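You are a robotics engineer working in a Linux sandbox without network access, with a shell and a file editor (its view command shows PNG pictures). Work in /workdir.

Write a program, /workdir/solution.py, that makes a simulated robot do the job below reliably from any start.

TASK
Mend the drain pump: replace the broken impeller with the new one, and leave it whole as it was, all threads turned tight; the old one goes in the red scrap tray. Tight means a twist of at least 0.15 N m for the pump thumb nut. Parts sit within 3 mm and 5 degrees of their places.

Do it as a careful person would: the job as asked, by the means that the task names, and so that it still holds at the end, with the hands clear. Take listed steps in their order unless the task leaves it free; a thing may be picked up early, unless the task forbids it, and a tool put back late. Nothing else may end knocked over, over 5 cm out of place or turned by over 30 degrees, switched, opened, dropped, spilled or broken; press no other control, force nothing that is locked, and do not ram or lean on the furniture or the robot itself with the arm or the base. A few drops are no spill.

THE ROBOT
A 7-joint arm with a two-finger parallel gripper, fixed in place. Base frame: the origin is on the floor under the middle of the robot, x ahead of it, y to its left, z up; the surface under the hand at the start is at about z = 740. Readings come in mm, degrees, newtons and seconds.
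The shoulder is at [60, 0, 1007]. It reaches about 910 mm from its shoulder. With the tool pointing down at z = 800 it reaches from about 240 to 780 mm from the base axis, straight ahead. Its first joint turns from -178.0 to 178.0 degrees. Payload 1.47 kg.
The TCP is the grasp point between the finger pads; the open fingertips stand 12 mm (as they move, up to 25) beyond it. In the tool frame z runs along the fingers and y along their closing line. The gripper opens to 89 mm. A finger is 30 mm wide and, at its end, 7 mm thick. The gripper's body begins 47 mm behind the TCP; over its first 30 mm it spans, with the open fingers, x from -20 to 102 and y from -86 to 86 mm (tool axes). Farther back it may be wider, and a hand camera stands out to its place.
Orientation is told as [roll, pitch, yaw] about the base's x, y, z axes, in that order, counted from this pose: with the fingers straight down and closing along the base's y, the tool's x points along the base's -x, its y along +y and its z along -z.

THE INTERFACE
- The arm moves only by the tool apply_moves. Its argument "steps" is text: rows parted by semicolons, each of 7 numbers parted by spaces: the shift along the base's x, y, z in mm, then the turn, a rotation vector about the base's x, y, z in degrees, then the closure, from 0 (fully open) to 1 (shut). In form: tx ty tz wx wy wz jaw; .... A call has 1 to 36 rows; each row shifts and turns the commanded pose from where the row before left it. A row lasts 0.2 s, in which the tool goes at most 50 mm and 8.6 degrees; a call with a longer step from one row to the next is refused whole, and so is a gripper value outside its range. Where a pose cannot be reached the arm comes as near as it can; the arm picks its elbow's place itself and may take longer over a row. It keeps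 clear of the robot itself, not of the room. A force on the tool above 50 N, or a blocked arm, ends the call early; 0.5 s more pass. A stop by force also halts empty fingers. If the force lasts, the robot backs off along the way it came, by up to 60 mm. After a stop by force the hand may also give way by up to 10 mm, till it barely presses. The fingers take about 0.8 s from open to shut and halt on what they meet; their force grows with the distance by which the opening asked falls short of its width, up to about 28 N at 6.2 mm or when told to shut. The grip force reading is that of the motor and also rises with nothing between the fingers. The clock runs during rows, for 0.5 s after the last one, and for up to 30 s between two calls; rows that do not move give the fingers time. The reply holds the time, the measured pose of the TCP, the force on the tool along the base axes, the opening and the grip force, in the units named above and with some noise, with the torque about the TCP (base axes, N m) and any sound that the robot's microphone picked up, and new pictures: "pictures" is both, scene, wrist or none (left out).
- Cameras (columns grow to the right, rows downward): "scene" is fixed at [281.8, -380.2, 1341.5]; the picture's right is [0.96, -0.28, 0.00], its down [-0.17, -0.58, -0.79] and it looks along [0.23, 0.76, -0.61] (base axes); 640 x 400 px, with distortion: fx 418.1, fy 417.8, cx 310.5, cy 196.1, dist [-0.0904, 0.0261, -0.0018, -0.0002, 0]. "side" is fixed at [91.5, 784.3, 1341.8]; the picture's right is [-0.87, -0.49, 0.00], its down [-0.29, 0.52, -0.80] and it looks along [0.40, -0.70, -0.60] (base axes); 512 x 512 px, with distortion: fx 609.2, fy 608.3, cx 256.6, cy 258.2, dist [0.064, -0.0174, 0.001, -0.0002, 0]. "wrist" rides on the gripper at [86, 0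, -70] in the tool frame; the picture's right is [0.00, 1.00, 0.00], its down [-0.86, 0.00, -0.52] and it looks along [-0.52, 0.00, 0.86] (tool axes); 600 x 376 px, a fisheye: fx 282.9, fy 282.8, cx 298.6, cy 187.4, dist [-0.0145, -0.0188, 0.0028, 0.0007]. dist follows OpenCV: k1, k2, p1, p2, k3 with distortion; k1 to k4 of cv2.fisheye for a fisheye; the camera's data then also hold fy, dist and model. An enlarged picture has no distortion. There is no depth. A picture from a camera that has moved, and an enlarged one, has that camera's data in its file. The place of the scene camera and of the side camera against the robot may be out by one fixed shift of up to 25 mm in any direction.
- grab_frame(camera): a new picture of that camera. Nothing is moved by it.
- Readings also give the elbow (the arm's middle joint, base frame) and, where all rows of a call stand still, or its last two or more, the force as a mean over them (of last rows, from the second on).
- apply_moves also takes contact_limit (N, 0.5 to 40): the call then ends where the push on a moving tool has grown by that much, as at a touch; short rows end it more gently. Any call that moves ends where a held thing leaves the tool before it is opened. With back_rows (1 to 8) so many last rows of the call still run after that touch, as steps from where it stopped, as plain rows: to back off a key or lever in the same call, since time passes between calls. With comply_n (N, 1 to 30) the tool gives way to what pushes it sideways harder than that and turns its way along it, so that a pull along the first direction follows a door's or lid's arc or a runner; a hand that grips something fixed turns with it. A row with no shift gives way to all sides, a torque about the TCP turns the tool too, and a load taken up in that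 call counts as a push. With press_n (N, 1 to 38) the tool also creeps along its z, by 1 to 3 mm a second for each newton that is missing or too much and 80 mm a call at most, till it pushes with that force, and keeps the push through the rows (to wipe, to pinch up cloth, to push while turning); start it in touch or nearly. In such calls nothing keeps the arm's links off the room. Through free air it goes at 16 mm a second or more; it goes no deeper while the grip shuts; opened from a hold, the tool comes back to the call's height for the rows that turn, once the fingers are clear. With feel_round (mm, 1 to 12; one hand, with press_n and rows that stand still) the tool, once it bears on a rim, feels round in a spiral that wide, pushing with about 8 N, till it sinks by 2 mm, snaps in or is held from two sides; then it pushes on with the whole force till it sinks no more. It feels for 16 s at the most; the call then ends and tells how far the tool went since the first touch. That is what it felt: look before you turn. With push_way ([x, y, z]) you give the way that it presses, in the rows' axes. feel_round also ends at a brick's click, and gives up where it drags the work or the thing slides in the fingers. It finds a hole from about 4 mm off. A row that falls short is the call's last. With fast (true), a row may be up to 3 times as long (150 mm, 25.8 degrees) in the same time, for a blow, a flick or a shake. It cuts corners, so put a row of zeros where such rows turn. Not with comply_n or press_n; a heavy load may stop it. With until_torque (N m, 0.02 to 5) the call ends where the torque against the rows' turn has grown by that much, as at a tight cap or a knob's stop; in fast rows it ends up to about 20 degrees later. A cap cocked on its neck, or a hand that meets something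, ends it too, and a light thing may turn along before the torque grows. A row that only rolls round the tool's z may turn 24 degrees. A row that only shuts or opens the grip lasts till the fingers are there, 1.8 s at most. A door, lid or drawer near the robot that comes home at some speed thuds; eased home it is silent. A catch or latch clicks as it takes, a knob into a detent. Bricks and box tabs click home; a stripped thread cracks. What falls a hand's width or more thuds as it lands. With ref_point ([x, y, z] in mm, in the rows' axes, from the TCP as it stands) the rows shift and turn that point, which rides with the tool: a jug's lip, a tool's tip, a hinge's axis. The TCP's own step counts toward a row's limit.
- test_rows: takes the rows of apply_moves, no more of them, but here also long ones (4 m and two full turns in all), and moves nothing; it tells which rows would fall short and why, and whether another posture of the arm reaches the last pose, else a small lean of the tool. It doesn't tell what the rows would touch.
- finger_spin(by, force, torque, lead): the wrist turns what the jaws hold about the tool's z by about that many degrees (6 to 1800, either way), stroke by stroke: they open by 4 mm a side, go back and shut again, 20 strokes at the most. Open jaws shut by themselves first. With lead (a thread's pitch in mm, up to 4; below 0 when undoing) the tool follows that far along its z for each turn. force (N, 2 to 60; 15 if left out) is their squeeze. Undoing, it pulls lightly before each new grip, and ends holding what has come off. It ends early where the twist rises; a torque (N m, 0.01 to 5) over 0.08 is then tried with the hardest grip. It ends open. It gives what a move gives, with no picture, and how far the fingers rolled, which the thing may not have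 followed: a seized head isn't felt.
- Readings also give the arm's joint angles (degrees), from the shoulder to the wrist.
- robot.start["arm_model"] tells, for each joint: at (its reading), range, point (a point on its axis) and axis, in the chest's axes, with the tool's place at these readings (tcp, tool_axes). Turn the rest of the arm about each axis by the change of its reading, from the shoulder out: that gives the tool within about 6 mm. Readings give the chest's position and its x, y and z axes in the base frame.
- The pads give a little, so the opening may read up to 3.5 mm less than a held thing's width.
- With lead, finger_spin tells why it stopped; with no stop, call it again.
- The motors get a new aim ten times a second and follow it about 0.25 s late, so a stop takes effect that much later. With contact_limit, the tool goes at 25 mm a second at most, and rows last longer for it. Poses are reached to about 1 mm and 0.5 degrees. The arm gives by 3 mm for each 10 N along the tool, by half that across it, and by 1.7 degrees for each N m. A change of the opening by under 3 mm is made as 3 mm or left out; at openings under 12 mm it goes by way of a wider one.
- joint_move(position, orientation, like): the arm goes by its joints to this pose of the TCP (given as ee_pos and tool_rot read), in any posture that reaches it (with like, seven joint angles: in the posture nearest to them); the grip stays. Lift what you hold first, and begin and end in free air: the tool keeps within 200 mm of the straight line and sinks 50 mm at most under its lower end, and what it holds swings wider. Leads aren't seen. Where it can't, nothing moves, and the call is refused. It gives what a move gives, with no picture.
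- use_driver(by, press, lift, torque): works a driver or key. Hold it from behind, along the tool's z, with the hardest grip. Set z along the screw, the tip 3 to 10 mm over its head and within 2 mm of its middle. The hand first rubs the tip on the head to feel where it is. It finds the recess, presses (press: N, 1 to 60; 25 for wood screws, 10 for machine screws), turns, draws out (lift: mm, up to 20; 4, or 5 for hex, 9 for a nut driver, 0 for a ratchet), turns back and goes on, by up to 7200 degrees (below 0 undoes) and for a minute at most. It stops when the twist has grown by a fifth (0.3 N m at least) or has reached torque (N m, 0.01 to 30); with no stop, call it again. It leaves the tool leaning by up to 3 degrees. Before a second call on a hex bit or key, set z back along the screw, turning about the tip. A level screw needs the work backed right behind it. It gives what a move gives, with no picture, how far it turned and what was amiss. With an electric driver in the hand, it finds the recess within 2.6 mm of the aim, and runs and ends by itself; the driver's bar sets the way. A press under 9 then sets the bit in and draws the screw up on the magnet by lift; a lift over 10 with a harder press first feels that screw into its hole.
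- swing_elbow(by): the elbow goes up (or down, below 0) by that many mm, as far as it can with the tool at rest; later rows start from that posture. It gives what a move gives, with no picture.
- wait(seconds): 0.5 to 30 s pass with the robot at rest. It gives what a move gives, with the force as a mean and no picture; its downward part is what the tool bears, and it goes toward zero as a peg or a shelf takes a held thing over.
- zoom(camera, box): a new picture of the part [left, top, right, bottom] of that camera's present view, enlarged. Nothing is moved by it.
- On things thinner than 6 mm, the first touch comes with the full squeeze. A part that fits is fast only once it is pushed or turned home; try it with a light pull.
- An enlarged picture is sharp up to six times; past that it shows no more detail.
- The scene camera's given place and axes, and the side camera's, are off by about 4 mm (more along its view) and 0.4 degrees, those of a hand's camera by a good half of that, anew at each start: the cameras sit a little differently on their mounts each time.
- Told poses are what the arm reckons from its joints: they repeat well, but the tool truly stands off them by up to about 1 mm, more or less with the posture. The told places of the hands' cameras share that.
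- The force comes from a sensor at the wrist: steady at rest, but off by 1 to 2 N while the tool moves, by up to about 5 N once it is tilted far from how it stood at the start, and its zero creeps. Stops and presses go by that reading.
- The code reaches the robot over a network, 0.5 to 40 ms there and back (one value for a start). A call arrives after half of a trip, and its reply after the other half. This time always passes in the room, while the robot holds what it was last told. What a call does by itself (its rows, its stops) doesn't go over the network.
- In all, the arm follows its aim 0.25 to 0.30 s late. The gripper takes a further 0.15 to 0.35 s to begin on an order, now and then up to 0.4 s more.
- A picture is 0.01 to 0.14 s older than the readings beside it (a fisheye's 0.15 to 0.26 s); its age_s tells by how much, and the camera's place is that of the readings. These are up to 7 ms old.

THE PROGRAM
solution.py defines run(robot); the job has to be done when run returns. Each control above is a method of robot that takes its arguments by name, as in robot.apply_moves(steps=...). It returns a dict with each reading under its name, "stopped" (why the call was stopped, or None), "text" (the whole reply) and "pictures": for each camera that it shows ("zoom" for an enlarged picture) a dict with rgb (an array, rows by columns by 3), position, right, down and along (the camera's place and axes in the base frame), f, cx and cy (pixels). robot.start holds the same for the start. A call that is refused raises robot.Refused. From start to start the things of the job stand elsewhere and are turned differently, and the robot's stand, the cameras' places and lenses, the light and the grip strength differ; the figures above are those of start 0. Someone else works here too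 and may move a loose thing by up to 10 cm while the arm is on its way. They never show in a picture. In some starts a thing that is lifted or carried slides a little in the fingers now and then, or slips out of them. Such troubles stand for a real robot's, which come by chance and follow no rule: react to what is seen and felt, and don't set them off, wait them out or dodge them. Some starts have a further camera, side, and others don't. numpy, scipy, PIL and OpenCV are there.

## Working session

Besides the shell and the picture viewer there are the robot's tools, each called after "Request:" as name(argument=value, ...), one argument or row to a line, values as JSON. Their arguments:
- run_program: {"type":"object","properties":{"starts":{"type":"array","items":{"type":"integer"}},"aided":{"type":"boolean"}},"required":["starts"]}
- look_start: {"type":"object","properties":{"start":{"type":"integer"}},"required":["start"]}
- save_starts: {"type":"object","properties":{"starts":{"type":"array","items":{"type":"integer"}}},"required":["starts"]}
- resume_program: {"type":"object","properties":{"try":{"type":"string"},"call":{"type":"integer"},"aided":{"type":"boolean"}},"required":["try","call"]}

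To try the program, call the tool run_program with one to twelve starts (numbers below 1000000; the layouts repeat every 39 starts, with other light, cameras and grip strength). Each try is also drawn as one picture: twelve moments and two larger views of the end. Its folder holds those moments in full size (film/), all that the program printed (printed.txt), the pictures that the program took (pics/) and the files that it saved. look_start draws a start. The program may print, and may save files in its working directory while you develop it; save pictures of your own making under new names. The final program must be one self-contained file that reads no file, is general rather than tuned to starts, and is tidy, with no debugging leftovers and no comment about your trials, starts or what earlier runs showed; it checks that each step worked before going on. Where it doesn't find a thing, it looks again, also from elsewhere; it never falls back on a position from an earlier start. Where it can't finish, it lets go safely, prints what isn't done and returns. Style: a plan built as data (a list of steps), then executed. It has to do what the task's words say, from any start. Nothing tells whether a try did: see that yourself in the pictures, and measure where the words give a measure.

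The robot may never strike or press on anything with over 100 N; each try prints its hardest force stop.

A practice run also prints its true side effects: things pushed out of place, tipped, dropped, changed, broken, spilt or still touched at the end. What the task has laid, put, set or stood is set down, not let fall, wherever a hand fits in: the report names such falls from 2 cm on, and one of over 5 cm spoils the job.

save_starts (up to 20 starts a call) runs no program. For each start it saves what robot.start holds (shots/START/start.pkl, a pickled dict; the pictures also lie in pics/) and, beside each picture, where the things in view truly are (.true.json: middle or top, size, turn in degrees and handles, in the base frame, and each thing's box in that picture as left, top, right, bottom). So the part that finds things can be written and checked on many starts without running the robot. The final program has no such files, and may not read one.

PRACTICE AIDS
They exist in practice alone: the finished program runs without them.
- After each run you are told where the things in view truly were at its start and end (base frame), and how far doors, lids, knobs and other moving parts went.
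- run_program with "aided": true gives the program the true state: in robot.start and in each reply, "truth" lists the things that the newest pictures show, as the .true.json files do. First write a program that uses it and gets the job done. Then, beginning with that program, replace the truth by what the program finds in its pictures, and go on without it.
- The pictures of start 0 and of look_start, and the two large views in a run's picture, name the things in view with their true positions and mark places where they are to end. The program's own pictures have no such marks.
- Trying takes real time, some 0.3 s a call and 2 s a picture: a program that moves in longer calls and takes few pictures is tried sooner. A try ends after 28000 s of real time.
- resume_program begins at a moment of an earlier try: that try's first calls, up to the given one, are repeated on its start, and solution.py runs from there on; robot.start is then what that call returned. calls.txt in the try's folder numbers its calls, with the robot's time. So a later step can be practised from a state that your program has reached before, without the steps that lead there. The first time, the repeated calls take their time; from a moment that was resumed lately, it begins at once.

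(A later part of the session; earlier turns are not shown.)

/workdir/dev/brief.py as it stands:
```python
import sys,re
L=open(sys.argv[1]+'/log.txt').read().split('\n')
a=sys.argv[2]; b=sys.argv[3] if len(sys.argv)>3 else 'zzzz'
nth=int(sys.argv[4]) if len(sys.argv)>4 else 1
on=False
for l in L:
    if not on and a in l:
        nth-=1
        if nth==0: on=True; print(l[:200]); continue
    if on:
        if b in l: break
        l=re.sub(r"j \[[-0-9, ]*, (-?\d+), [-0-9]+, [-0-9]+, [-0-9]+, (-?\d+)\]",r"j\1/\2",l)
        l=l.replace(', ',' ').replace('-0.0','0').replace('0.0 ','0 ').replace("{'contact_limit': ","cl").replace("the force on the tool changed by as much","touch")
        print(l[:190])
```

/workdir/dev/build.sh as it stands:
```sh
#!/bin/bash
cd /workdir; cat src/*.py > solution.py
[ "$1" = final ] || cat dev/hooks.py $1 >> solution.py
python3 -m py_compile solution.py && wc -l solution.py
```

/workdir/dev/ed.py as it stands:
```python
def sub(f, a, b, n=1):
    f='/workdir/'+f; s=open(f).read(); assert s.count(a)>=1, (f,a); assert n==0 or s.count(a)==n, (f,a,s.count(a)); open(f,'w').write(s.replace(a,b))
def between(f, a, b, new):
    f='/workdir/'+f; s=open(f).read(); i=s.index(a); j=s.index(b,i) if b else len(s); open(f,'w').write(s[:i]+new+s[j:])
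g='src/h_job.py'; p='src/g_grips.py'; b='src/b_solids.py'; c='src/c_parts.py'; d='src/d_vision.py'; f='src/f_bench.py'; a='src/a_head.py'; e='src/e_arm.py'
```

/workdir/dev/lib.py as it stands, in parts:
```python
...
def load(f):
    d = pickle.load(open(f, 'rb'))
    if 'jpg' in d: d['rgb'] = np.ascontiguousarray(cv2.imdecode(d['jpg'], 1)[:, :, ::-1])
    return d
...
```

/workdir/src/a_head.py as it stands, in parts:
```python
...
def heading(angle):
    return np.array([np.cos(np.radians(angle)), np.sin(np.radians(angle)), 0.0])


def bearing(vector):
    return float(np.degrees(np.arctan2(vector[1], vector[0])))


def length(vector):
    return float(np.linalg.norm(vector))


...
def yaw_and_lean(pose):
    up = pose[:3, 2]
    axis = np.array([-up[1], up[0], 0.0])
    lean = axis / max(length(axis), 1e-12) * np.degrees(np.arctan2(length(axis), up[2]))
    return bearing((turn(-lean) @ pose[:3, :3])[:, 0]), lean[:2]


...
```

```bash
cd /workdir; python3 - <<'E'
exec(open('dev/ed.py').read())
sub(a,"""    axis = np.array([-up[1], up[0], 0.0])
    lean = axis / max(length(axis), 1e-12) * np.degrees(np.arctan2(length(axis), up[2]))
""","""    lean = heading(bearing(up) + 90) * np.degrees(np.arctan2(length(up[:2]), up[2]))
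""")
E
dev/build.sh; cat dev/lib.py | head -40; python3 /tmp/t.py
```

```text
1703 solution.py
import pickle, numpy as np, cv2, sys, glob, json, os, time
for f in sorted(glob.glob('/workdir/src/*.py')): exec(compile(open(f).read(), f, 'exec'))
def load(f):
    d = pickle.load(open(f, 'rb'))
    if 'jpg' in d: d['rgb'] = np.ascontiguousarray(cv2.imdecode(d['jpg'], 1)[:, :, ::-1])
    return d
def hand_of(d):
    h = frame(d['ee_pos']); h[:3, :3] = Rotation.from_euler('xyz', d['tool_rot'], degrees=True).as_matrix(); return h
def view(f, mount=None):
    d = load(f)
    return View(d, d.get('mount', np.zeros(6)) if mount is None else mount, placed([*fingers(d['opening']), CAMERA_BRACKET], hand_of(d)))
def bgr(v): return np.ascontiguousarray(v.rgb[:, :, ::-1])
def draw(view, solids, pose, im=None, scale=1., col=(0,255,0), reach=0.5):
    if im is None: im=cv2.resize(bgr(view),None,fx=scale,fy=scale,interpolation=cv2.INTER_CUBIC)
    pts,n,g=view.edges_of(solids,pose)
    if len(pts)<1: return im
    px=view.project(moved(pose,pts)); off,st=view.match(px,n,g,reach)
    for p,o,s,gg in zip(px,off,st,g):
        ok=abs(o*gg)<0.45 and s>0.2
        cv2.circle(im,tuple(np.round(((p+.5)*scale-.5)*16).astype(int)),16,col if ok else (255,0,255),-1,cv2.LINE_AA,4)
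    return im
def label(im, t): cv2.putText(im, t, (4, 14), 0, .45, (0, 255, 255), 1); return im
def sheet(ims,cols,out='/workdir/view/a.jpg',size=None):
    if size: ims=[cv2.resize(i,None,fx=size/max(i.shape[:2]),fy=size/max(i.shape[:2]),interpolation=cv2.INTER_AREA) for i in ims]
    H=max(i.shape[0] for i in ims); W=max(i.shape[1] for i in ims)
    ims=[cv2.copyMakeBorder(i,0,H-i.shape[0],0,W-i.shape[1],0) for i in ims]
    while len(ims)%cols: ims.append(np.zeros_like(ims[0]))
    cv2.imwrite(out,np.vstack([np.hstack(ims[i:i+cols]) for i in range(0,len(ims),cols)]),[1,90])
new impeller r 740 tilt 0 w 15 lean 10 wrist -15 after 0 place lean 10 handle x,depth [9.  5.9] low 16.5 0.7s
new impeller r 780 tilt 0 w 15 lean 20 wrist 0 after 0 place lean 20 handle x,depth [9.  6.6] low 15.1 0.7s
new impeller r 820 tilt 0 w 15 lean 35 wrist 30 after 0 place lean 35 handle x,depth [7.5 7.9] low 12.5 0.7s
new impeller r 860 tilt 0 w 15 lean 40 wrist 0 after 0 place lean 40 handle x,depth [7.5 7.6] low 12.6 0.6s
new impeller r 880 tilt 0 w 15 lean 55 wrist 0 after 0 place lean 55 handle x,depth [9.  5.8] low 15.0 0.7s
new impeller tilt 0 the hand cannot get at the new impeller
new impeller tilt 0 the hand cannot get at the new impeller
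first nut r 432 tilt 90 w 23.7 lean 25 wrist 13 after 10 place lean 55 handle x,depth [-4.5  6.1] low 2.3 0.1s
first nut r 432 tilt 90 w 23.7 lean 55 wrist -70 after 10 place lean 25 handle x,depth [7.5 6.7] low 2.0 0.1s
first nut r 432 tilt 180 w 23.7 lean 55 wrist 0 after 100 place lean 25 handle x,depth [12.   3.6] low 2.0 0.3s
first nut r 432 tilt 180 w 23.7 lean 55 wrist 0 after 100 place lean 25 handle x,depth [12.   3.6] low 2.0 0.3s
new impeller r 432 tilt 128 w 40 lean 25 wrist 13 after 48 place lean 55 handle x,depth [7.5 8. ] low 3.6 0.1s
new impeller r 432 tilt 128 w 40 lean 55 wrist -68 after 48 place lean 25 handle x,depth [ 7.5 11.8] low 6.7 0.1s
new impeller r 432 tilt 180 w 40 lean 25 wrist 0 after 100 place lean 55 handle x,depth [ 7.5 10.1] low 3.6 0.9s
new impeller r 432 tilt 180 w 40 lean 55 wrist 0 after 100 place lean 25 handle x,depth [ 7.5 14. ] low 7.3 0.9s
old impeller r 432 tilt 124 w 40 lean 25 wrist 13 after 44 place lean 55 handle x,depth [7.5 7.1] low 3.6 0.1s
old impeller r 432 tilt 124 w 40 lean 55 wrist -68 after 44 place lean 25 handle x,depth [ 7.5 10.8] low 6.5 0.1s
cover r 432 tilt 122 w 26.5 lean 25 wrist 13 after 42 place lean 55 handle x,depth [-1.5  6.8] low 2.5 0.0s
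cover r 432 tilt 122 w 26.5 lean 55 wrist -71 after 42 place lean 25 handle x,depth [ 7.5 10. ] low 2.1 0.0s
cover r 432 tilt 180 w 58.3 lean 25 wrist 0 after 100 place lean 55 handle x,depth [ 7.5 14. ] low 13.1 0.4s
cover r 432 tilt 180 w 58.3 lean 25 wrist -44 after 100 place lean 55 handle x,depth [ 7.5 14. ] low 13.1 0.5s
housing r 432 tilt 180 w 58 lean 55 wrist 0 after 100 place lean 25 handle x,depth [-1.5  8.7] low 4.1 0.9s
housing r 432 tilt 180 w 58 lean 55 wrist 0 after 100 place lean 25 handle x,depth [ 7.5 11.5] low 9.9 0.9s
housing r 432 tilt 90 w 58 lean 0 wrist 13 after 35 place lean 55 handle x,depth [-6. 14.] low 42.2 0.1s
housing r 432 tilt 90 w 58 lean 0 wrist 113 after 35 place lean 55 handle x,depth [-6. 14.] low 42.2 0.1s
housing r 432 tilt 90 w 58 lean 20 wrist 13 after 15 place lean 55 handle x,depth [-6.  10.3] low 20.6 0.1s
housing r 432 tilt 90 w 58 lean 20 wrist 112 after 15 place lean 55 handle x,depth [-6.  10.3] low 20.6 0.1s
housing r 432 tilt 95 w 58 lean 10 wrist 13 after 30 place lean 55 handle x,depth [-7.5 14. ] low 38.3 0.1s
housing r 432 tilt 95 w 58 lean 55 wrist -71 after 15 place lean 25 handle x,depth [-12.2   2.8] low 27.6 0.1s
```

Request:
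run_program(
  starts=[78,80,101,109,87,48],
  aided=true,
)

```text
start 78: the program ran to its end; ended at 958 s after 631 calls; force stops 0; side effects: none; picture: runs/026_start78/film.png
truly, at the start (base frame, mm): pump motor middle [523.0, 233.0, 797.0], turned -46.0 degrees; pump housing middle [514.0, 224.0, 818.0], turned -46.0 degrees; pump cover middle [523.0, 233.0, 851.0], turned -46.0 degrees; new impeller middle [449.0, 479.0, 755.0], turned 124.0 degrees; pump thumb nut middle [488.0, 269.0, 850.0], turned -46.0 degrees; pump thumb nut middle [558.0, 197.0, 850.0], turned -46.0 degrees; red scrap tray top [466.0, 45.0, 744.0], turned -84.0 degrees; parts tray middle [435.0, 483.0, 747.0], turned -86.0 degrees
truly, at the end (base frame, mm): pump motor middle [524.0, 234.0, 797.0], turned -48.0 degrees; pump housing middle [515.0, 226.0, 818.0], turned -48.0 degrees; pump cover middle [525.0, 235.0, 851.0], turned -48.0 degrees; new impeller middle [524.0, 234.0, 819.0], turned 132.0 degrees; pump thumb nut middle [490.0, 271.0, 850.0], turned 178.0 degrees; pump thumb nut middle [558.0, 197.0, 850.0], turned -118.0 degrees; broken impeller middle [469.0, 39.0, 755.0], turned -46.0 degrees; red scrap tray top [466.0, 45.0, 744.0], turned -84.0 degrees; leaflet middle [737.0, 191.0, 873.0], turned -89.0 degrees; red scrap tray middle [466.0, 45.0, 747.0], turned -84.0 degrees; parts tray middle [435.0, 483.0, 747.0], turned -86.0 degrees
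The pump is mended.

start 80: the program ran to its end; ended at 939 s after 627 calls; force stops 0; side effects: none; picture: runs/026_start80/film.png
truly, at the start (base frame, mm): pump motor middle [527.0, 365.0, 797.0], turned -139.0 degrees; pump housing middle [519.0, 375.0, 818.0], turned -139.0 degrees; pump cover middle [527.0, 366.0, 851.0], turned -139.0 degrees; new impeller middle [600.0, 654.0, 755.0], turned -34.0 degrees; pump thumb nut middle [565.0, 399.0, 850.0], turned -139.0 degrees; pump thumb nut middle [490.0, 332.0, 850.0], turned -139.0 degrees; red scrap tray top [543.0, 133.0, 744.0], turned -112.0 degrees
truly, at the end (base frame, mm): pump motor middle [525.0, 364.0, 797.0], turned -139.0 degrees; pump housing middle [518.0, 373.0, 818.0], turned -139.0 degrees; pump cover middle [525.0, 364.0, 851.0], turned -139.0 degrees; new impeller middle [525.0, 364.0, 819.0], turned -49.0 degrees; pump thumb nut middle [563.0, 397.0, 850.0], turned -154.0 degrees; pump thumb nut middle [488.0, 331.0, 850.0], turned -158.0 degrees; broken impeller middle [547.0, 135.0, 755.0], turned -139.0 degrees; red scrap tray top [543.0, 133.0, 744.0], turned -112.0 degrees; red scrap tray middle [543.0, 133.0, 747.0], turned -112.0 degrees; leaflet middle [853.0, 309.0, 873.0], turned -93.0 degrees; parts tray middle [604.0, 639.0, 747.0], turned -92.0 degrees
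The pump is mended.

start 101: the program ran to its end; ended at 971 s after 635 calls; force stops 0; side effects: none; picture: runs/026_start101/film.png
truly, at the start (base frame, mm): pump motor middle [555.0, 337.0, 797.0], turned -123.0 degrees; pump housing middle [545.0, 343.0, 818.0], turned -123.0 degrees; pump cover middle [555.0, 337.0, 851.0], turned -123.0 degrees; new impeller middle [602.0, 643.0, 755.0], turned -131.0 degrees; pump thumb nut middle [582.0, 379.0, 850.0], turned -123.0 degrees; pump thumb nut middle [528.0, 295.0, 850.0], turned -123.0 degrees; red scrap tray top [590.0, 129.0, 744.0], turned -64.0 degrees; red scrap tray middle [590.0, 129.0, 747.0], turned -64.0 degrees
truly, at the end (base frame, mm): pump motor middle [556.0, 337.0, 797.0], turned -123.0 degrees; pump housing middle [546.0, 344.0, 818.0], turned -123.0 degrees; pump cover middle [557.0, 337.0, 851.0], turned -123.0 degrees; new impeller middle [556.0, 337.0, 819.0], turned 147.0 degrees; pump thumb nut middle [583.0, 379.0, 850.0], turned 59.0 degrees; pump thumb nut middle [529.0, 295.0, 850.0], turned 56.0 degrees; broken impeller middle [594.0, 126.0, 755.0], turned -123.0 degrees; red scrap tray top [590.0, 129.0, 744.0], turned -64.0 degrees; red scrap tray middle [590.0, 129.0, 747.0], turned -64.0 degrees; leaflet middle [849.0, 418.0, 873.0], turned -96.0 degrees; parts tray middle [566.0, 630.0, 747.0], turned -101.0 degrees
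The pump is mended.

start 109: the program ran to its end; ended at 378 s after 141 calls; force stops 0; side effects: none; picture: runs/026_start109/film.png
truly, at the start (base frame, mm): pump motor middle [532.0, 390.0, 797.0], turned -68.0 degrees; pump housing middle [520.0, 385.0, 818.0], turned -68.0 degrees; pump cover middle [532.0, 390.0, 851.0], turned -68.0 degrees; new impeller middle [577.0, 687.0, 755.0], turned 117.0 degrees; pump thumb nut middle [514.0, 436.0, 850.0], turned -68.0 degrees; pump thumb nut middle [551.0, 343.0, 850.0], turned -68.0 degrees; red scrap tray top [582.0, 168.0, 744.0], turned -106.0 degrees; red scrap tray middle [582.0, 168.0, 747.0], turned -106.0 degrees
truly, at the end (base frame, mm): pump motor middle [532.0, 389.0, 797.0], turned -68.0 degrees; pump housing middle [520.0, 384.0, 818.0], turned -68.0 degrees; pump cover middle [532.0, 389.0, 851.0], turned -68.0 degrees; new impeller middle [584.0, 696.0, 755.0], turned 117.0 degrees; pump thumb nut middle [513.0, 435.0, 850.0], turned -61.0 degrees; pump thumb nut middle [551.0, 343.0, 850.0], turned -68.0 degrees; red scrap tray top [582.0, 168.0, 744.0], turned -106.0 degrees; parts tray middle [587.0, 697.0, 747.0], turned -107.0 degrees; leaflet middle [880.0, 415.0, 873.0], turned -90.0 degrees
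Stopped: the new impeller could not be gripped. Not done: bring the new impeller within reach; undo the first nut; take the first nut off; undo the second nut; take the second nut off; take the cover off; take the housing off; put the old impeller in the scrap tray; press the new impeller on; put the housing on; put the cover on; put the first nut on; screw the first nut down; put the second nut on; screw the second nut down; tighten the first nut; tighten the second nut.

start 87: the program ran to its end; ended at 975 s after 631 calls; force stops 0; side effects: none; picture: runs/026_start87/film.png
truly, at the start (base frame, mm): pump motor middle [644.0, 199.0, 797.0], turned -124.0 degrees; pump housing middle [634.0, 206.0, 818.0], turned -124.0 degrees; pump cover middle [644.0, 199.0, 851.0], turned -124.0 degrees; new impeller middle [645.0, 493.0, 755.0], turned 96.0 degrees; pump thumb nut middle [672.0, 240.0, 850.0], turned -124.0 degrees; pump thumb nut middle [616.0, 158.0, 850.0], turned -124.0 degrees; red scrap tray top [555.0, -1.0, 744.0], turned -105.0 degrees; red scrap tray middle [555.0, -1.0, 747.0], turned -105.0 degrees
truly, at the end (base frame, mm): pump motor middle [643.0, 198.0, 797.0], turned -124.0 degrees; pump housing middle [632.0, 205.0, 818.0], turned -124.0 degrees; pump cover middle [644.0, 198.0, 851.0], turned -124.0 degrees; new impeller middle [643.0, 198.0, 819.0], turned 146.0 degrees; pump thumb nut middle [671.0, 239.0, 850.0], turned -136.0 degrees; pump thumb nut middle [615.0, 157.0, 850.0], turned -134.0 degrees; broken impeller middle [562.0, -5.0, 755.0], turned -125.0 degrees; red scrap tray top [555.0, -1.0, 744.0], turned -105.0 degrees; red scrap tray middle [555.0, -1.0, 747.0], turned -105.0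 degrees; leaflet middle [899.0, 188.0, 873.0], turned -86.0 degrees; parts tray middle [617.0, 469.0, 747.0], turned -82.0 degrees
The pump is mended.

start 48: the program ran to its end; ended at 985 s after 636 calls; force stops 0; side effects: none; picture: runs/026_start48/film.png
truly, at the start (base frame, mm): pump motor middle [644.0, 199.0, 797.0], turned -124.0 degrees; pump housing middle [634.0, 206.0, 818.0], turned -124.0 degrees; pump cover middle [644.0, 199.0, 851.0], turned -124.0 degrees; new impeller middle [645.0, 493.0, 755.0], turned 96.0 degrees; pump thumb nut middle [672.0, 240.0, 850.0], turned -124.0 degrees; pump thumb nut middle [616.0, 158.0, 850.0], turned -124.0 degrees; red scrap tray top [555.0, -1.0, 744.0], turned -105.0 degrees; red scrap tray middle [555.0, -1.0, 747.0], turned -105.0 degrees
truly, at the end (base frame, mm): pump motor middle [643.0, 199.0, 797.0], turned -125.0 degrees; pump housing middle [632.0, 206.0, 818.0], turned -125.0 degrees; pump cover middle [644.0, 200.0, 851.0], turned -125.0 degrees; new impeller middle [643.0, 199.0, 819.0], turned 145.0 degrees; pump thumb nut middle [672.0, 240.0, 850.0], turned -143.0 degrees; pump thumb nut middle [614.0, 158.0, 850.0], turned -142.0 degrees; broken impeller middle [555.0, -9.0, 755.0], turned -125.0 degrees; red scrap tray top [555.0, -1.0, 744.0], turned -105.0 degrees; red scrap tray middle [555.0, -1.0, 747.0], turned -105.0 degrees; leaflet middle [899.0, 188.0, 873.0], turned -86.0 degrees; parts tray middle [617.0, 469.0, 747.0], turned -82.0 degrees
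The pump is mended.
```

```bash
cd /workdir; grep -n -E "CHOSEN|^#|ANYWAY" runs/026_start109/log.txt | sed -n 1,70p | cut -c1-150; python3 dev/brief.py runs/026_start109 "# pick" "# release" | cut -c1-230 | head -50
```

```text
2:# find_pump []
3:# survey []
20:# calibrate []
40:# look_near ['new impeller']
45:    CHOSEN w 15 tilt0 0 hand tilt 45 wrist 15 after 0 [ 20.9   0.  -30.6] (1s)
46:# pick ['new impeller']
47:# look_near ['new impeller']
51:    CHOSEN w 15 tilt0 0 hand tilt 45 wrist 15 after 0 [ 20.9   0.  -30.6] (2s)
60:# release ['new impeller']
63:# look_near ['new impeller']
68:    CHOSEN w 15 tilt0 0 hand tilt 45 wrist 15 after 0 [ 20.9   0.  -30.6] (1s)
77:# release ['new impeller']
80:# look_near ['new impeller']
88:    ANYWAY new impeller [448. 629. 750.] -> [445.3 617.6 738.3] tilt 135 az -141 score 0.30 (16s)
89:    ANYWAY new impeller [578. 685. 750.] -> [574.8 689.3 736.6] tilt 177 az 91 score 0.75 (16s)
90:    CHOSEN w 40 tilt0 177 hand tilt 55 wrist -15 after 101 [ 5.9  0.1 -8.9] (1s)
99:# release ['new impeller']
102:# look_near ['new impeller']
111:    ANYWAY new impeller [451. 629. 750.] -> [461.  611.1 739.4] tilt 102 az 73 score 0.34 (16s)
112:    ANYWAY new impeller [581. 687. 750.] -> [576.8 690.8 735.9] tilt 177 az 90 score 0.79 (17s)
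113:    CHOSEN w 40 tilt0 177 hand tilt 55 wrist -15 after 101 [ 5.9  0.1 -8.8] (1s)
122:# release ['new impeller']
125:# look_near ['new impeller']
133:    ANYWAY new impeller [451. 628. 750.] -> [437.2 637.3 755.6] tilt 89 az -17 score 0.34 (17s)
134:    ANYWAY new impeller [581. 686. 750.] -> [576.6 690.3 737.4] tilt 179 az -129 score 0.78 (17s)
135:    CHOSEN w 40 tilt0 179 hand tilt 50 wrist -15 after 104 [ -9.   -0.  -20.4] (2s)
144:# release ['new impeller']
147:# look_near ['new impeller']
155:    ANYWAY new impeller [453. 628. 750.] -> [466.3 612.3 737.7] tilt 93 az 72 score 0.37 (19s)
156:    ANYWAY new impeller [583. 688. 750.] -> [579.1 693.3 736. ] tilt 177 az 86 score 0.72 (19s)
157:    CHOSEN w 40 tilt0 177 hand tilt 55 wrist -15 after 102 [ 5.9  0.1 -8.8] (2s)
166:# release ['new impeller']
169:# look_near ['new impeller']
177:    ANYWAY new impeller [457. 631. 762.] -> [442.  637.6 758.6] tilt 105 az -12 score 0.24 (18s)
178:    ANYWAY new impeller [583. 689. 750.] -> [580.  694.2 737. ] tilt 179 az 100 score 0.78 (18s)
179:    CHOSEN w 40 tilt0 179 hand tilt 55 wrist 15 after 101 [ 5.9  0.  -8.9] (2s)
185:# look_near ['new impeller']
195:    ANYWAY new impeller [458. 632. 762.] -> [442.1 645.8 755.3] tilt 124 az -17 score 0.33 (19s)
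196:    ANYWAY new impeller [584. 690. 750.] -> [580.  694.1 736.5] tilt 179 az -112 score 0.69 (19s)
197:    CHOSEN w 40 tilt0 179 hand tilt 55 wrist 15 after 99 [ 5.8  0.  -8.9] (2s)
206:# release ['new impeller']
# pick ['new impeller']
# look_near ['new impeller']
  t59.0 3x [1.1 -0.8 -0.2 0 0 -0.1] j0.00  -> [504.3 592.5 920.6] [0 26.9 -126.8] F [-0.16 0.19 -0.38] T [0.04 05 03] op 88.9 j4/2 
  PIC v012 zoom mot(532,390,797 y-68 t0) hou(520,385,818 y-68 t0) cov(532,390,851 y-68 t0) new(577,687,755 y117 t0) nut(514,436,850 y-68 t0) nut(551,343,850 y-68 t0)
    search n=6 [574.97 689.02 743.19] 26.67 [0. 0.] score 0.78
    CHOSEN w 15 tilt0 0 hand tilt 45 wrist 15 after 0 [ 20.9   0.  -30.6] (2s)
  t64.8 1x [0 0 0 0 0 0.0] j0.65  -> [504.3 592.5 920.6] [0 26.9 -126.8] F [-0.14 0.08 -0.36] T [0 05 04] op 31.2 j4/2 
  t66.2 4x [61.8 72.2 -12.0 15.8 -8.7 14.8] j0.65  -> [566.3 664.2 908.0] [-0.1 44.7 -111.7] F [-0.1 0.3 -0.4] T [0.02 03 02] op 31.2 j20/-24 
  t67.8 5x [0 0 -109.0 0 0 0.0] j0.65  -> [565.9 664.4 798.9] [0 44.9 -111.7] F [0.07 0.49 -0.56] T [0.04 06 04] op 31.2 j21/-27 
  PIC v013 zoom mot(532,390,797 y-68 t0) hou(520,385,818 y-68 t0) cov(532,390,851 y-68 t0) new(577,687,755 y117 t0) nut(514,436,850 y-68 t0) nut(551,343,850 y-68 t0)
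    search n=6 [575.78 688.54 744.18] 26.78 [0. 0.] score 0.98
    fit n=6 views=2 [574.92 688.91 743.65] 26.78 score 0.66
  t69.2 2x [2.3 3.5 -3.2 0 0 0.1] j0.65  -> [568.5 667.7 796.3] [0.1 44.9 -111.7] F [-0.1 0.1 -0.3] T [0.02 02 03] op 31.2 j21/-27 
  t71.3 8x [5.4 14.2 -15.3 0 0 0.0] j0.65 cl5.0} -> [574.6 683.6 787.3] [0.3 45.4 -111.5] F [-0.3 0 -0.2] T [0.03 04 05] op 31.2 j20/-27 ['the forearm leant on something up to 17 N']
```

```bash
cd /workdir; sed -n 52,80p runs/026_start109/log.txt | cut -c1-330; ls runs/026_start109/film
```

```text
  t64.8 1x [0.0, 0.0, 0.0, 0.0, 0.0, 0.0] j0.65  -> [504.3, 592.5, 920.6] [0.0, 26.9, -126.8] F [-0.14, 0.08, -0.36] T [0.0, -0.05, -0.04] op 31.2 j [50, 39, 4, 80, -4, 34, 2] 
  t66.2 4x [61.8, 72.2, -12.0, 15.8, -8.7, 14.8] j0.65  -> [566.3, 664.2, 908.0] [-0.1, 44.7, -111.7] F [-0.1, 0.3, -0.4] T [0.02, -0.03, -0.02] op 31.2 j [40, 58, 20, 61, 0, 21, -24] 
  t67.8 5x [0.0, 0.0, -109.0, 0.0, 0.0, 0.0] j0.65  -> [565.9, 664.4, 798.9] [0.0, 44.9, -111.7] F [0.07, 0.49, -0.56] T [0.04, -0.06, -0.04] op 31.2 j [40, 70, 21, 59, -1, 12, -27] 
  PIC v013 zoom mot(532,390,797 y-68 t0) hou(520,385,818 y-68 t0) cov(532,390,851 y-68 t0) new(577,687,755 y117 t0) nut(514,436,850 y-68 t0) nut(551,343,850 y-68 t0)
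    search n=6 [575.78 688.54 744.18] 26.78 [0. 0.] score 0.98
    fit n=6 views=2 [574.92 688.91 743.65] 26.78 score 0.66
  t69.2 2x [2.3, 3.5, -3.2, 0.0, -0.0, 0.1] j0.65  -> [568.5, 667.7, 796.3] [0.1, 44.9, -111.7] F [-0.1, 0.1, -0.3] T [0.02, -0.02, -0.03] op 31.2 j [40, 71, 21, 56, -1, 13, -27] 
  t71.3 8x [5.4, 14.2, -15.3, 0.0, 0.0, 0.0] j0.65 {'contact_limit': 5.0} -> [574.6, 683.6, 787.3] [0.3, 45.4, -111.5] F [-0.3, 0.0, -0.2] T [0.03, -0.04, -0.05] op 31.2 j [44, 79, 20, 43, -2, 17, -27] ['the forearm leant on something, up to 17 N']
# release ['new impeller']
  t72.1 1x [0.0, 0.0, 0.0, 0.0, 0.0, 0.0] j0.65  -> [574.7, 683.6, 787.4] [0.4, 45.4, -111.5] F [-0.39, 0.01, -0.27] T [0.01, -0.04, -0.05] op 31.2 j [44, 79, 20, 43, -2, 17, -27] ['the forearm leant on something, up to 13 N']
  t73.8 6x [-7.3, -18.1, 19.2, 0.0, 0.0, 0.0] j0.65 {'contact_limit': 8.0} -> [566.9, 664.3, 799.6] [0.0, 44.9, -111.8] F [-0.3, 0.2, -0.3] T [0.01, -0.04, -0.05] op 31.2 j [40, 70, 21, 58, -1, 12, -27] ['the forearm leant on something, up to 23 N']
# look_near ['new impeller']
  t75.0 3x [0.0, 0.0, 108.4, 0.0, 0.0, 0.0] j0.65  -> [566.8, 664.4, 908.7] [0.1, 44.9, -111.7] F [-0.2, 0.7, 0.1] T [-0.06, -0.02, -0.06] op 31.2 j [40, 58, 20, 61, -1, 20, -24] 
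  t76.7 6x [-63.2, -72.0, 12.0, -15.7, 8.7, -14.8] j0.65  -> [503.8, 592.1, 920.3] [0.0, 27.2, -126.7] F [-0.47, -0.11, -0.52] T [0.07, -0.05, -0.02] op 31.2 j [51, 38, 3, 81, -2, 34, 1] 
  PIC v014 zoom mot(532,389,797 y-68 t0) hou(520,384,818 y-68 t0) cov(532,389,851 y-68 t0) new(577,687,755 y117 t0) nut(513,436,850 y-66 t0) nut(551,343,850 y-68 t0)
    search n=6 [574.97 689.01 742.73] 26.64 [0. 0.] score 0.80
    CHOSEN w 15 tilt0 0 hand tilt 45 wrist 15 after 0 [ 20.9   0.  -30.6] (1s)
  t81.3 1x [0.0, 0.0, 0.0, 0.0, 0.0, 0.0] j0.65  -> [503.5, 592.6, 920.3] [0.0, 27.2, -126.6] F [-0.26, -0.07, -0.35] T [0.01, -0.06, -0.03] op 31.2 j [51, 38, 3, 81, -3, 34, 1] 
  t82.8 4x [61.5, 72.4, -12.1, 15.8, -8.7, 14.8] j0.65  -> [565.3, 664.5, 908.8] [0.0, 44.8, -111.8] F [-0.5, -0.1, -0.4] T [0.08, -0.07, -0.05] op 31.2 j [40, 58, 19, 61, 2, 20, -25] 
  t84.3 5x [0.0, 0.0, -109.4, 0.0, 0.0, 0.0] j0.65  -> [565.6, 664.5, 799.1] [0.0, 45.1, -111.7] F [-0.14, 0.57, -0.6] T [-0.04, -0.05, -0.04] op 31.2 j [40, 70, 20, 59, 1, 11, -28] 
  PIC v015 zoom mot(532,389,797 y-68 t0) hou(520,384,818 y-68 t0) cov(532,389,851 y-68 t0) new(577,687,755 y117 t0) nut(513,436,850 y-66 t0) nut(551,343,850 y-68 t0)
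    search n=6 [576.42 688.91 745.93] 26.5 [0. 0.] score 0.98
    fit n=6 views=2 [574.79 688.78 743.79] 26.75 score 0.67
  t85.7 2x [2.9, 3.9, -1.2, -0.0, 0.0, -0.2] j0.65  -> [567.7, 668.4, 797.9] [0.1, 45.0, -111.7] F [-0.2, 0.3, -0.3] T [0.01, -0.03, -0.04] op 31.2 j [41, 71, 20, 56, 1, 12, -28] 
  t87.8 8x [5.8, 14.1, -15.2, 0.0, 0.0, -0.0] j0.65 {'contact_limit': 5.0} -> [573.1, 684.6, 784.5] [0.1, 45.2, -111.6] F [-0.2, 0.2, -0.2] T [0.01, -0.04, -0.04] op 31.2 j [44, 79, 20, 43, 0, 17, -28] ['the forearm leant on something, up to 6 N']
# release ['new impeller']
  t88.5 1x [0.0, 0.0, 0.0, 0.0, 0.0, 0.0] j0.65  -> [573.2, 684.6, 784.7] [0.1, 45.2, -111.6] F [-0.21, 0.15, -0.27] T [0.07, -0.03, -0.02] op 31.2 j [44, 79, 20, 43, 0, 17, -28] ['the forearm leant on something, up to 7 N']
  t90.2 6x [-7.2, -18.0, 19.4, 0.0, 0.0, 0.0] j0.65 {'contact_limit': 8.0} -> [566.9, 664.9, 802.0] [0.0, 45.0, -111.7] F [-0.4, 0.2, -0.4] T [0.01, -0.06, -0.06] op 31.2 j [40, 69, 20, 58, 1, 12, -28] ['the forearm leant on something, up to 9 N']
# look_near ['new impeller']
00_0s.png
01_12s.png
02_39s.png
03_59s.png
04_71s.png
05_83s.png
06_129s.png
07_144s.png
08_188s.png
09_238s.png
10_320s.png
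11_378s.png
```

View /workdir/runs/026_start109/film.png

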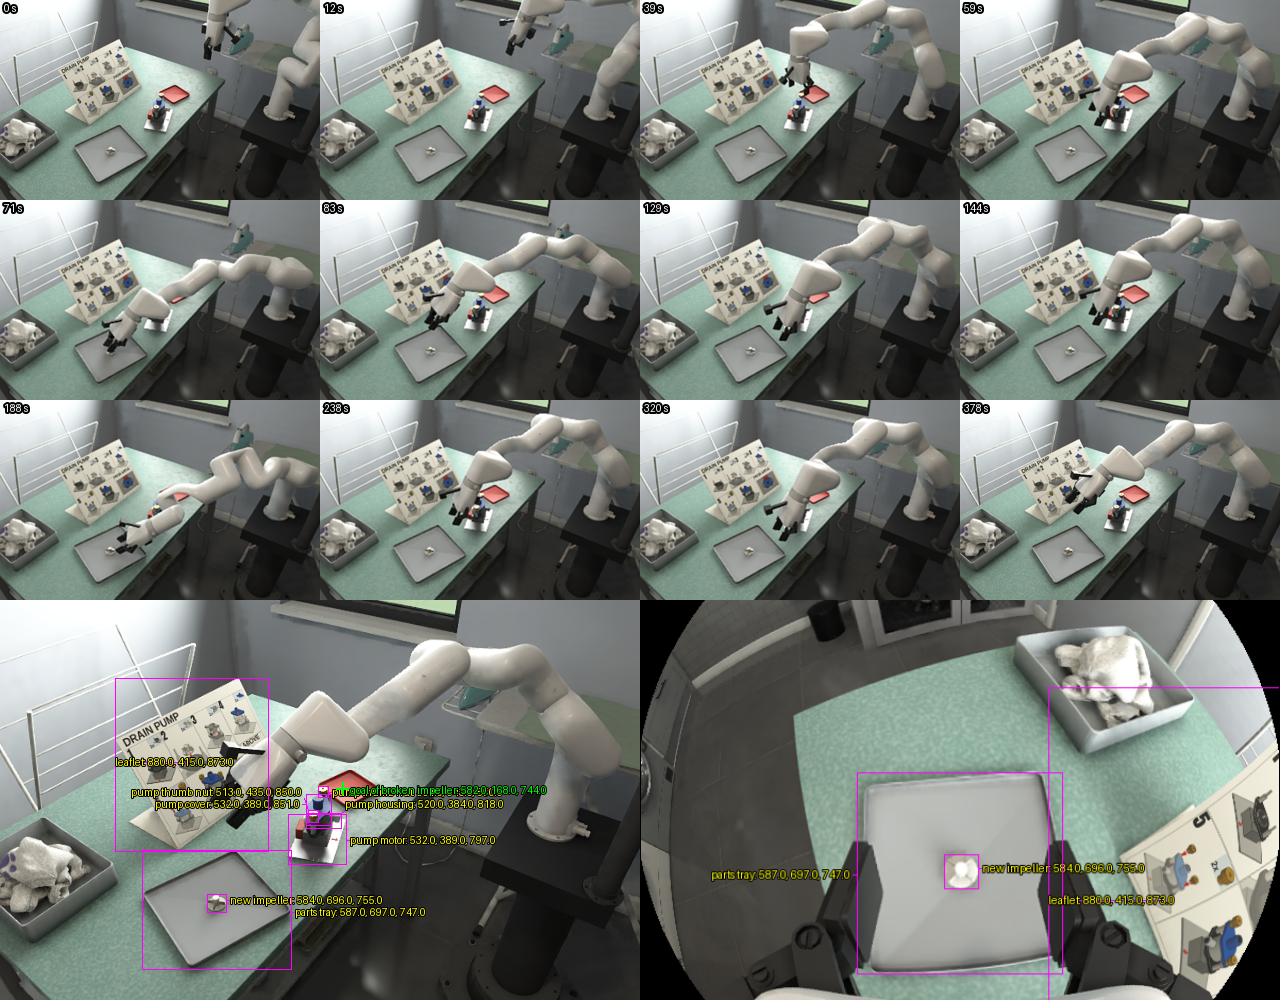

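```bash
cd /workdir; grep -n -A28 "def far_grip\|def leaning\|def far_" src_v2/*.py | cut -c1-170 | head -60; grep -l "leant on\|pressed on" runs/*/log.txt; python3 - <<'E'
import pickle,numpy as np
s=pickle.load(open('/workdir/shots/0/start.pkl','rb'))
print(s['arm_model'])
E
```

```text
runs/026_start109/log.txt
{'at': [38.7, 1.49, 1.96, 102.4, -0.08, 76.16, -139.27], 'range': [[-175.0, 175.0], [-116.0, 118.0], [-175.0, 175.0], [-3.0, 181.0], [-175.0, 175.0], [-95.0, 178.0], [-175.0, 175.0]], 'point': [[60.0, 0.0, 0.0], [60.0, 0.0, 0.0], [65.9, 4.8, 292.9], [105.8, 39.0, 291.5], [372.1, 267.7, 284.5], [372.1, 267.7, 284.5], [429.7, 317.2, 187.4]], 'axis': [[0.0, 0.0, 1.0], [-0.6253, 0.7804, 0.0], [0.0203, 0.0163, 0.9997], [-0.6515, 0.7586, 0.0009], [0.7363, 0.6326, -0.2401], [-0.6518, 0.7584, -0.0005], [-0.0004, -0.001, -1.0]], 'slides': [False, False, False, False, False, False, False], 'tcp': [429.6, 317.0, 37.7], 'tool_axes': [[-1.0, 0.001, 0.0004], [0.001, 1.0, -0.001], [-0.0004, -0.001, -1.0]]}
```

View /workdir/runs/026_start109/film/04_71s.png

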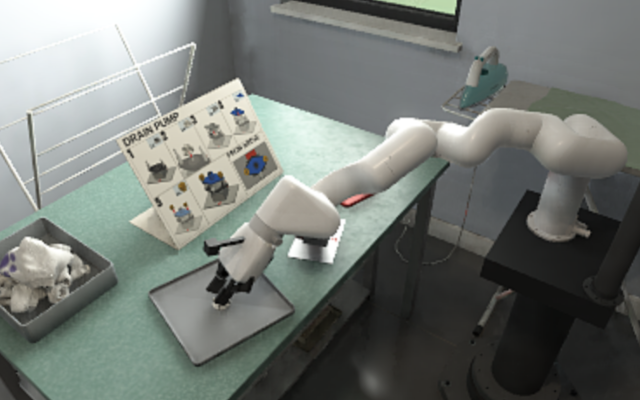

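```bash
cd /workdir; ls src_v2; grep -n -i "lean" src_v2/*job*.py src_v2/*parts*.py | cut -c1-190 | head -30; cat > dev/fk.py <<'E'
import pickle,numpy as np
from scipy.spatial.transform import Rotation as R
_m=pickle.load(open('/workdir/shots/0/start.pkl','rb'))['arm_model']
def fk(q):
    T=np.eye(4); pts=[]; axs=[]
    for i in range(7):
        p=np.array(_m['point'][i]); a=np.array(_m['axis'][i])
        pts.append(T[:3,:3]@p+T[:3,3]+[0,0,1007]); axs.append(T[:3,:3]@a)
        S=np.eye(4); S[:3,:3]=R.from_rotvec(a*(q[i]-_m['at'][i]),degrees=True).as_matrix(); S[:3,3]=p-S[:3,:3]@p; T=T@S
    return np.array(pts),np.array(axs),T[:3,:3]@np.array(_m['tcp'])+T[:3,3]+[0,0,1007]
E
python3 - <<'E'
exec(open('/workdir/dev/fk.py').read()); np.set_printoptions(suppress=True,precision=2)
for q in ([44,79,20,43,-2,17,-27],[40,71,21,56,-1,13,-27]):
    p,a,t=fk(q); print(p[3:], a[4:6], t); print('to nut top', np.array([514,436,861])-p[4])
E
grep -l "" runs/0*_start{31,70,2,23}/log.txt 2>/dev/null
```

```text
a_head.py
b_solids.py
c_parts.py
d_vision.py
e_arm.py
f_bench.py
g_job.py
src_v2/g_job.py:126:            for lean in (15, 38)[::-1 if i % 2 else 1]:
src_v2/g_job.py:127:                self.arm.go(frame(place, -180, (0, -lean)), rest=2)
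src_v2/g_job.py:221:            hand = reachable(frame(position, easy_yaw(place), lean_out(place, 12 + back / 8)))
src_v2/g_job.py:309:            hand = frame((0, 0, 0), easy_yaw(place), lean_out(place, angle))
src_v2/g_job.py:581:        """Find a part and, if the hand can only reach it leaning, stand it nearer."""
src_v2/c_parts.py:7:OUTLET_AXIS = frame((0, 0, 12.5), lean=(90, 0))
[[ 261.14  219.27 1014.4 ]
 [ 456.08  491.62  909.07]
 [ 456.08  491.62  909.07]
 [ 530.7   587.65  888.94]] [[ 0.44  0.75 -0.49]
 [-0.72  0.62  0.31]] [570.51 685.81 783.15]
to nut top [ 57.92 -55.62 -48.07]
[[ 272.31  202.77 1055.96]
 [ 458.13  471.22  926.82]
 [ 458.13  471.22  926.82]
 [ 534.22  565.87  905.65]] [[ 0.41  0.73 -0.55]
 [-0.7   0.64  0.33]] [573.78 663.81 799.57]
to nut top [ 55.87 -35.22 -65.82]
runs/016_start70/log.txt
runs/024_start70/log.txt
runs/025_start70/log.txt
```

```bash
cd /workdir; sed -n 296,345p src_v2/g_job.py; python3 dev/brief.py runs/016_start70 "# pick" "# release" | cut -c1-200 | head -14; python3 - <<'E'
import json,glob,numpy as np
out=[]
for s in range(39):
    T={}
    for f in glob.glob(f'/workdir/shots/{s}/**/*.true.json',recursive=True):
        j=json.load(open(f)); j=j if isinstance(j,list) else j.get('things',j.get('truth'))
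        for t in j:
            if 'centre' in t: T[t['name']]=t['centre']
    if 'new impeller' in T and 'pump motor' in T:
        n=np.array(T['new impeller'][:2])-[60,0]; p=np.array(T['pump motor'][:2])-[60,0]; u=n/np.linalg.norm(n)
        out.append((round(np.linalg.norm(n)),s,round((n-p)@u),round(u[0]*p[1]-u[1]*p[0])))
print(sorted(out)[::-1])
E
```

```text
        """The poses on the pump in which the part is home."""
        return [self.pump @ part.seat @ frame(yaw=yaw) for yaw in part.seatings]

    def easiest_seat(self, part, grip):
        return min(self.seats(part), key=lambda seat: abs(wrist_turn(seat @ inverse(grip)) - 10))

    def grips(self, part):
        """The ways to hold a part, as its poses in the hand, that the arm can reach where the part stands."""
        upright = [inverse(frame((0, 0, part.hold), yaw)) for yaw in part.grips]
        if part.mounted or part.period == 360 or spare_reach(part.pose @ inverse(upright[0])) > 3:
            return [grip for grip in upright if abs(wrist_turn(part.pose @ inverse(grip))) < 150]
        place, reach = part.pose[:3, 3], finger_reach(part.width)
        for angle in range(5, 51):
            hand = frame((0, 0, 0), easy_yaw(place), lean_out(place, angle))
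            inset = min(15 * np.cos(np.radians(angle)), 2.2 / np.tan(np.radians(angle)))
            corner = place - inset * heading(outward(place)) + [0, 0, part.hold - reach + 0.6]
            hand[:3, 3] = corner - hand[:3, :3] @ [15, 0, -reach]
            if spare_reach(hand) > min(8, 0.5 * (45 - angle)):
                return [inverse(hand) @ part.pose]
        raise Trouble(f'the {part.name} lies out of reach')

    def choose_grip(self, part):
        def cost(grip):
            hand, home = part.pose @ inverse(grip), self.easiest_seat(part, grip) @ inverse(grip)
            cramped = max(0, 15 - self.clearance(hand, part))
            return 30 * cramped + abs(wrist_turn(hand)) + 3 * max(0, abs(wrist_turn(home)) - 120)

        grip = min(self.grips(part), key=cost)
        if self.clearance(part.pose @ inverse(grip), part) < 0:
            raise Trouble(f'the hand has no room at the {part.name}')
        return grip

    def pick(self, part):
        """Find the part, look at it once more from close by, and shut the fingers on it."""
        for _ in range(5):
            views = [] if part.mounted else [self.locate(part)]
            if part.mounted:
                part.pose = self.pump @ raised(part.seat, part.rest)
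            grip = self.choose_grip(part)
            over = part.height - part.hold + finger_reach(part.width) + 12
            self.arm.open_to(part.width + 16)
            self.travel(raised(part.pose @ inverse(grip), over), rest=2)
            if part.mounted:
                if not self.measure_pump():
                    self.refind_pump()
                    continue
                part.pose = self.pump @ raised(part.seat, part.rest)
            else:
                view = self.arm.look_at(np.vstack([cloud(part.solids, part.pose), cloud(part.solids, raised(part.pose, -part.height))]))
                found = search(view, part.solids, part.pose, 5, [0], (*ON_BENCH[:5], 5 * (part.period > 30)))
[(860, 31, 264, -143), (848, 2, 269, -128), (841, 23, 264, -161), (835, 8, 201, -242), (834, 29, 223, -100), (831, 14, 265, -153), (830, 34, 253, -91), (827, 6, 258, -139), (821, 30, 265, -121), (820, 3, 213, -139), (797, 1, 192, -142), (794, 26, 218, -207), (787, 27, 194, -100), (785, 28, 243, -149), (776, 11, 224, -195), (774, 16, 292, -95), (770, 35, 277, -100), (765, 9, 190, -224), (755, 12, 192, -204), (754, 10, 128, -175), (751, 25, 211, -143), (747, 21, 111, -158), (745, 36, 199, -236), (745, 13, 169, -181), (737, 32, 253, -117), (735, 37, 196, -119), (735, 24, 209, -85), (731, 15, 175, -183), (726, 22, 93, -233), (719, 18, 249, -167), (719, 4, 242, -192), (654, 20, 225, -83), (652, 38, 228, -105), (650, 5, 196, -185), (640, 19, 177, -169), (629, 7, 250, -139), (621, 33, 76, -209), (617, 0, 144, -213), (576, 17, 101, -179)]
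```

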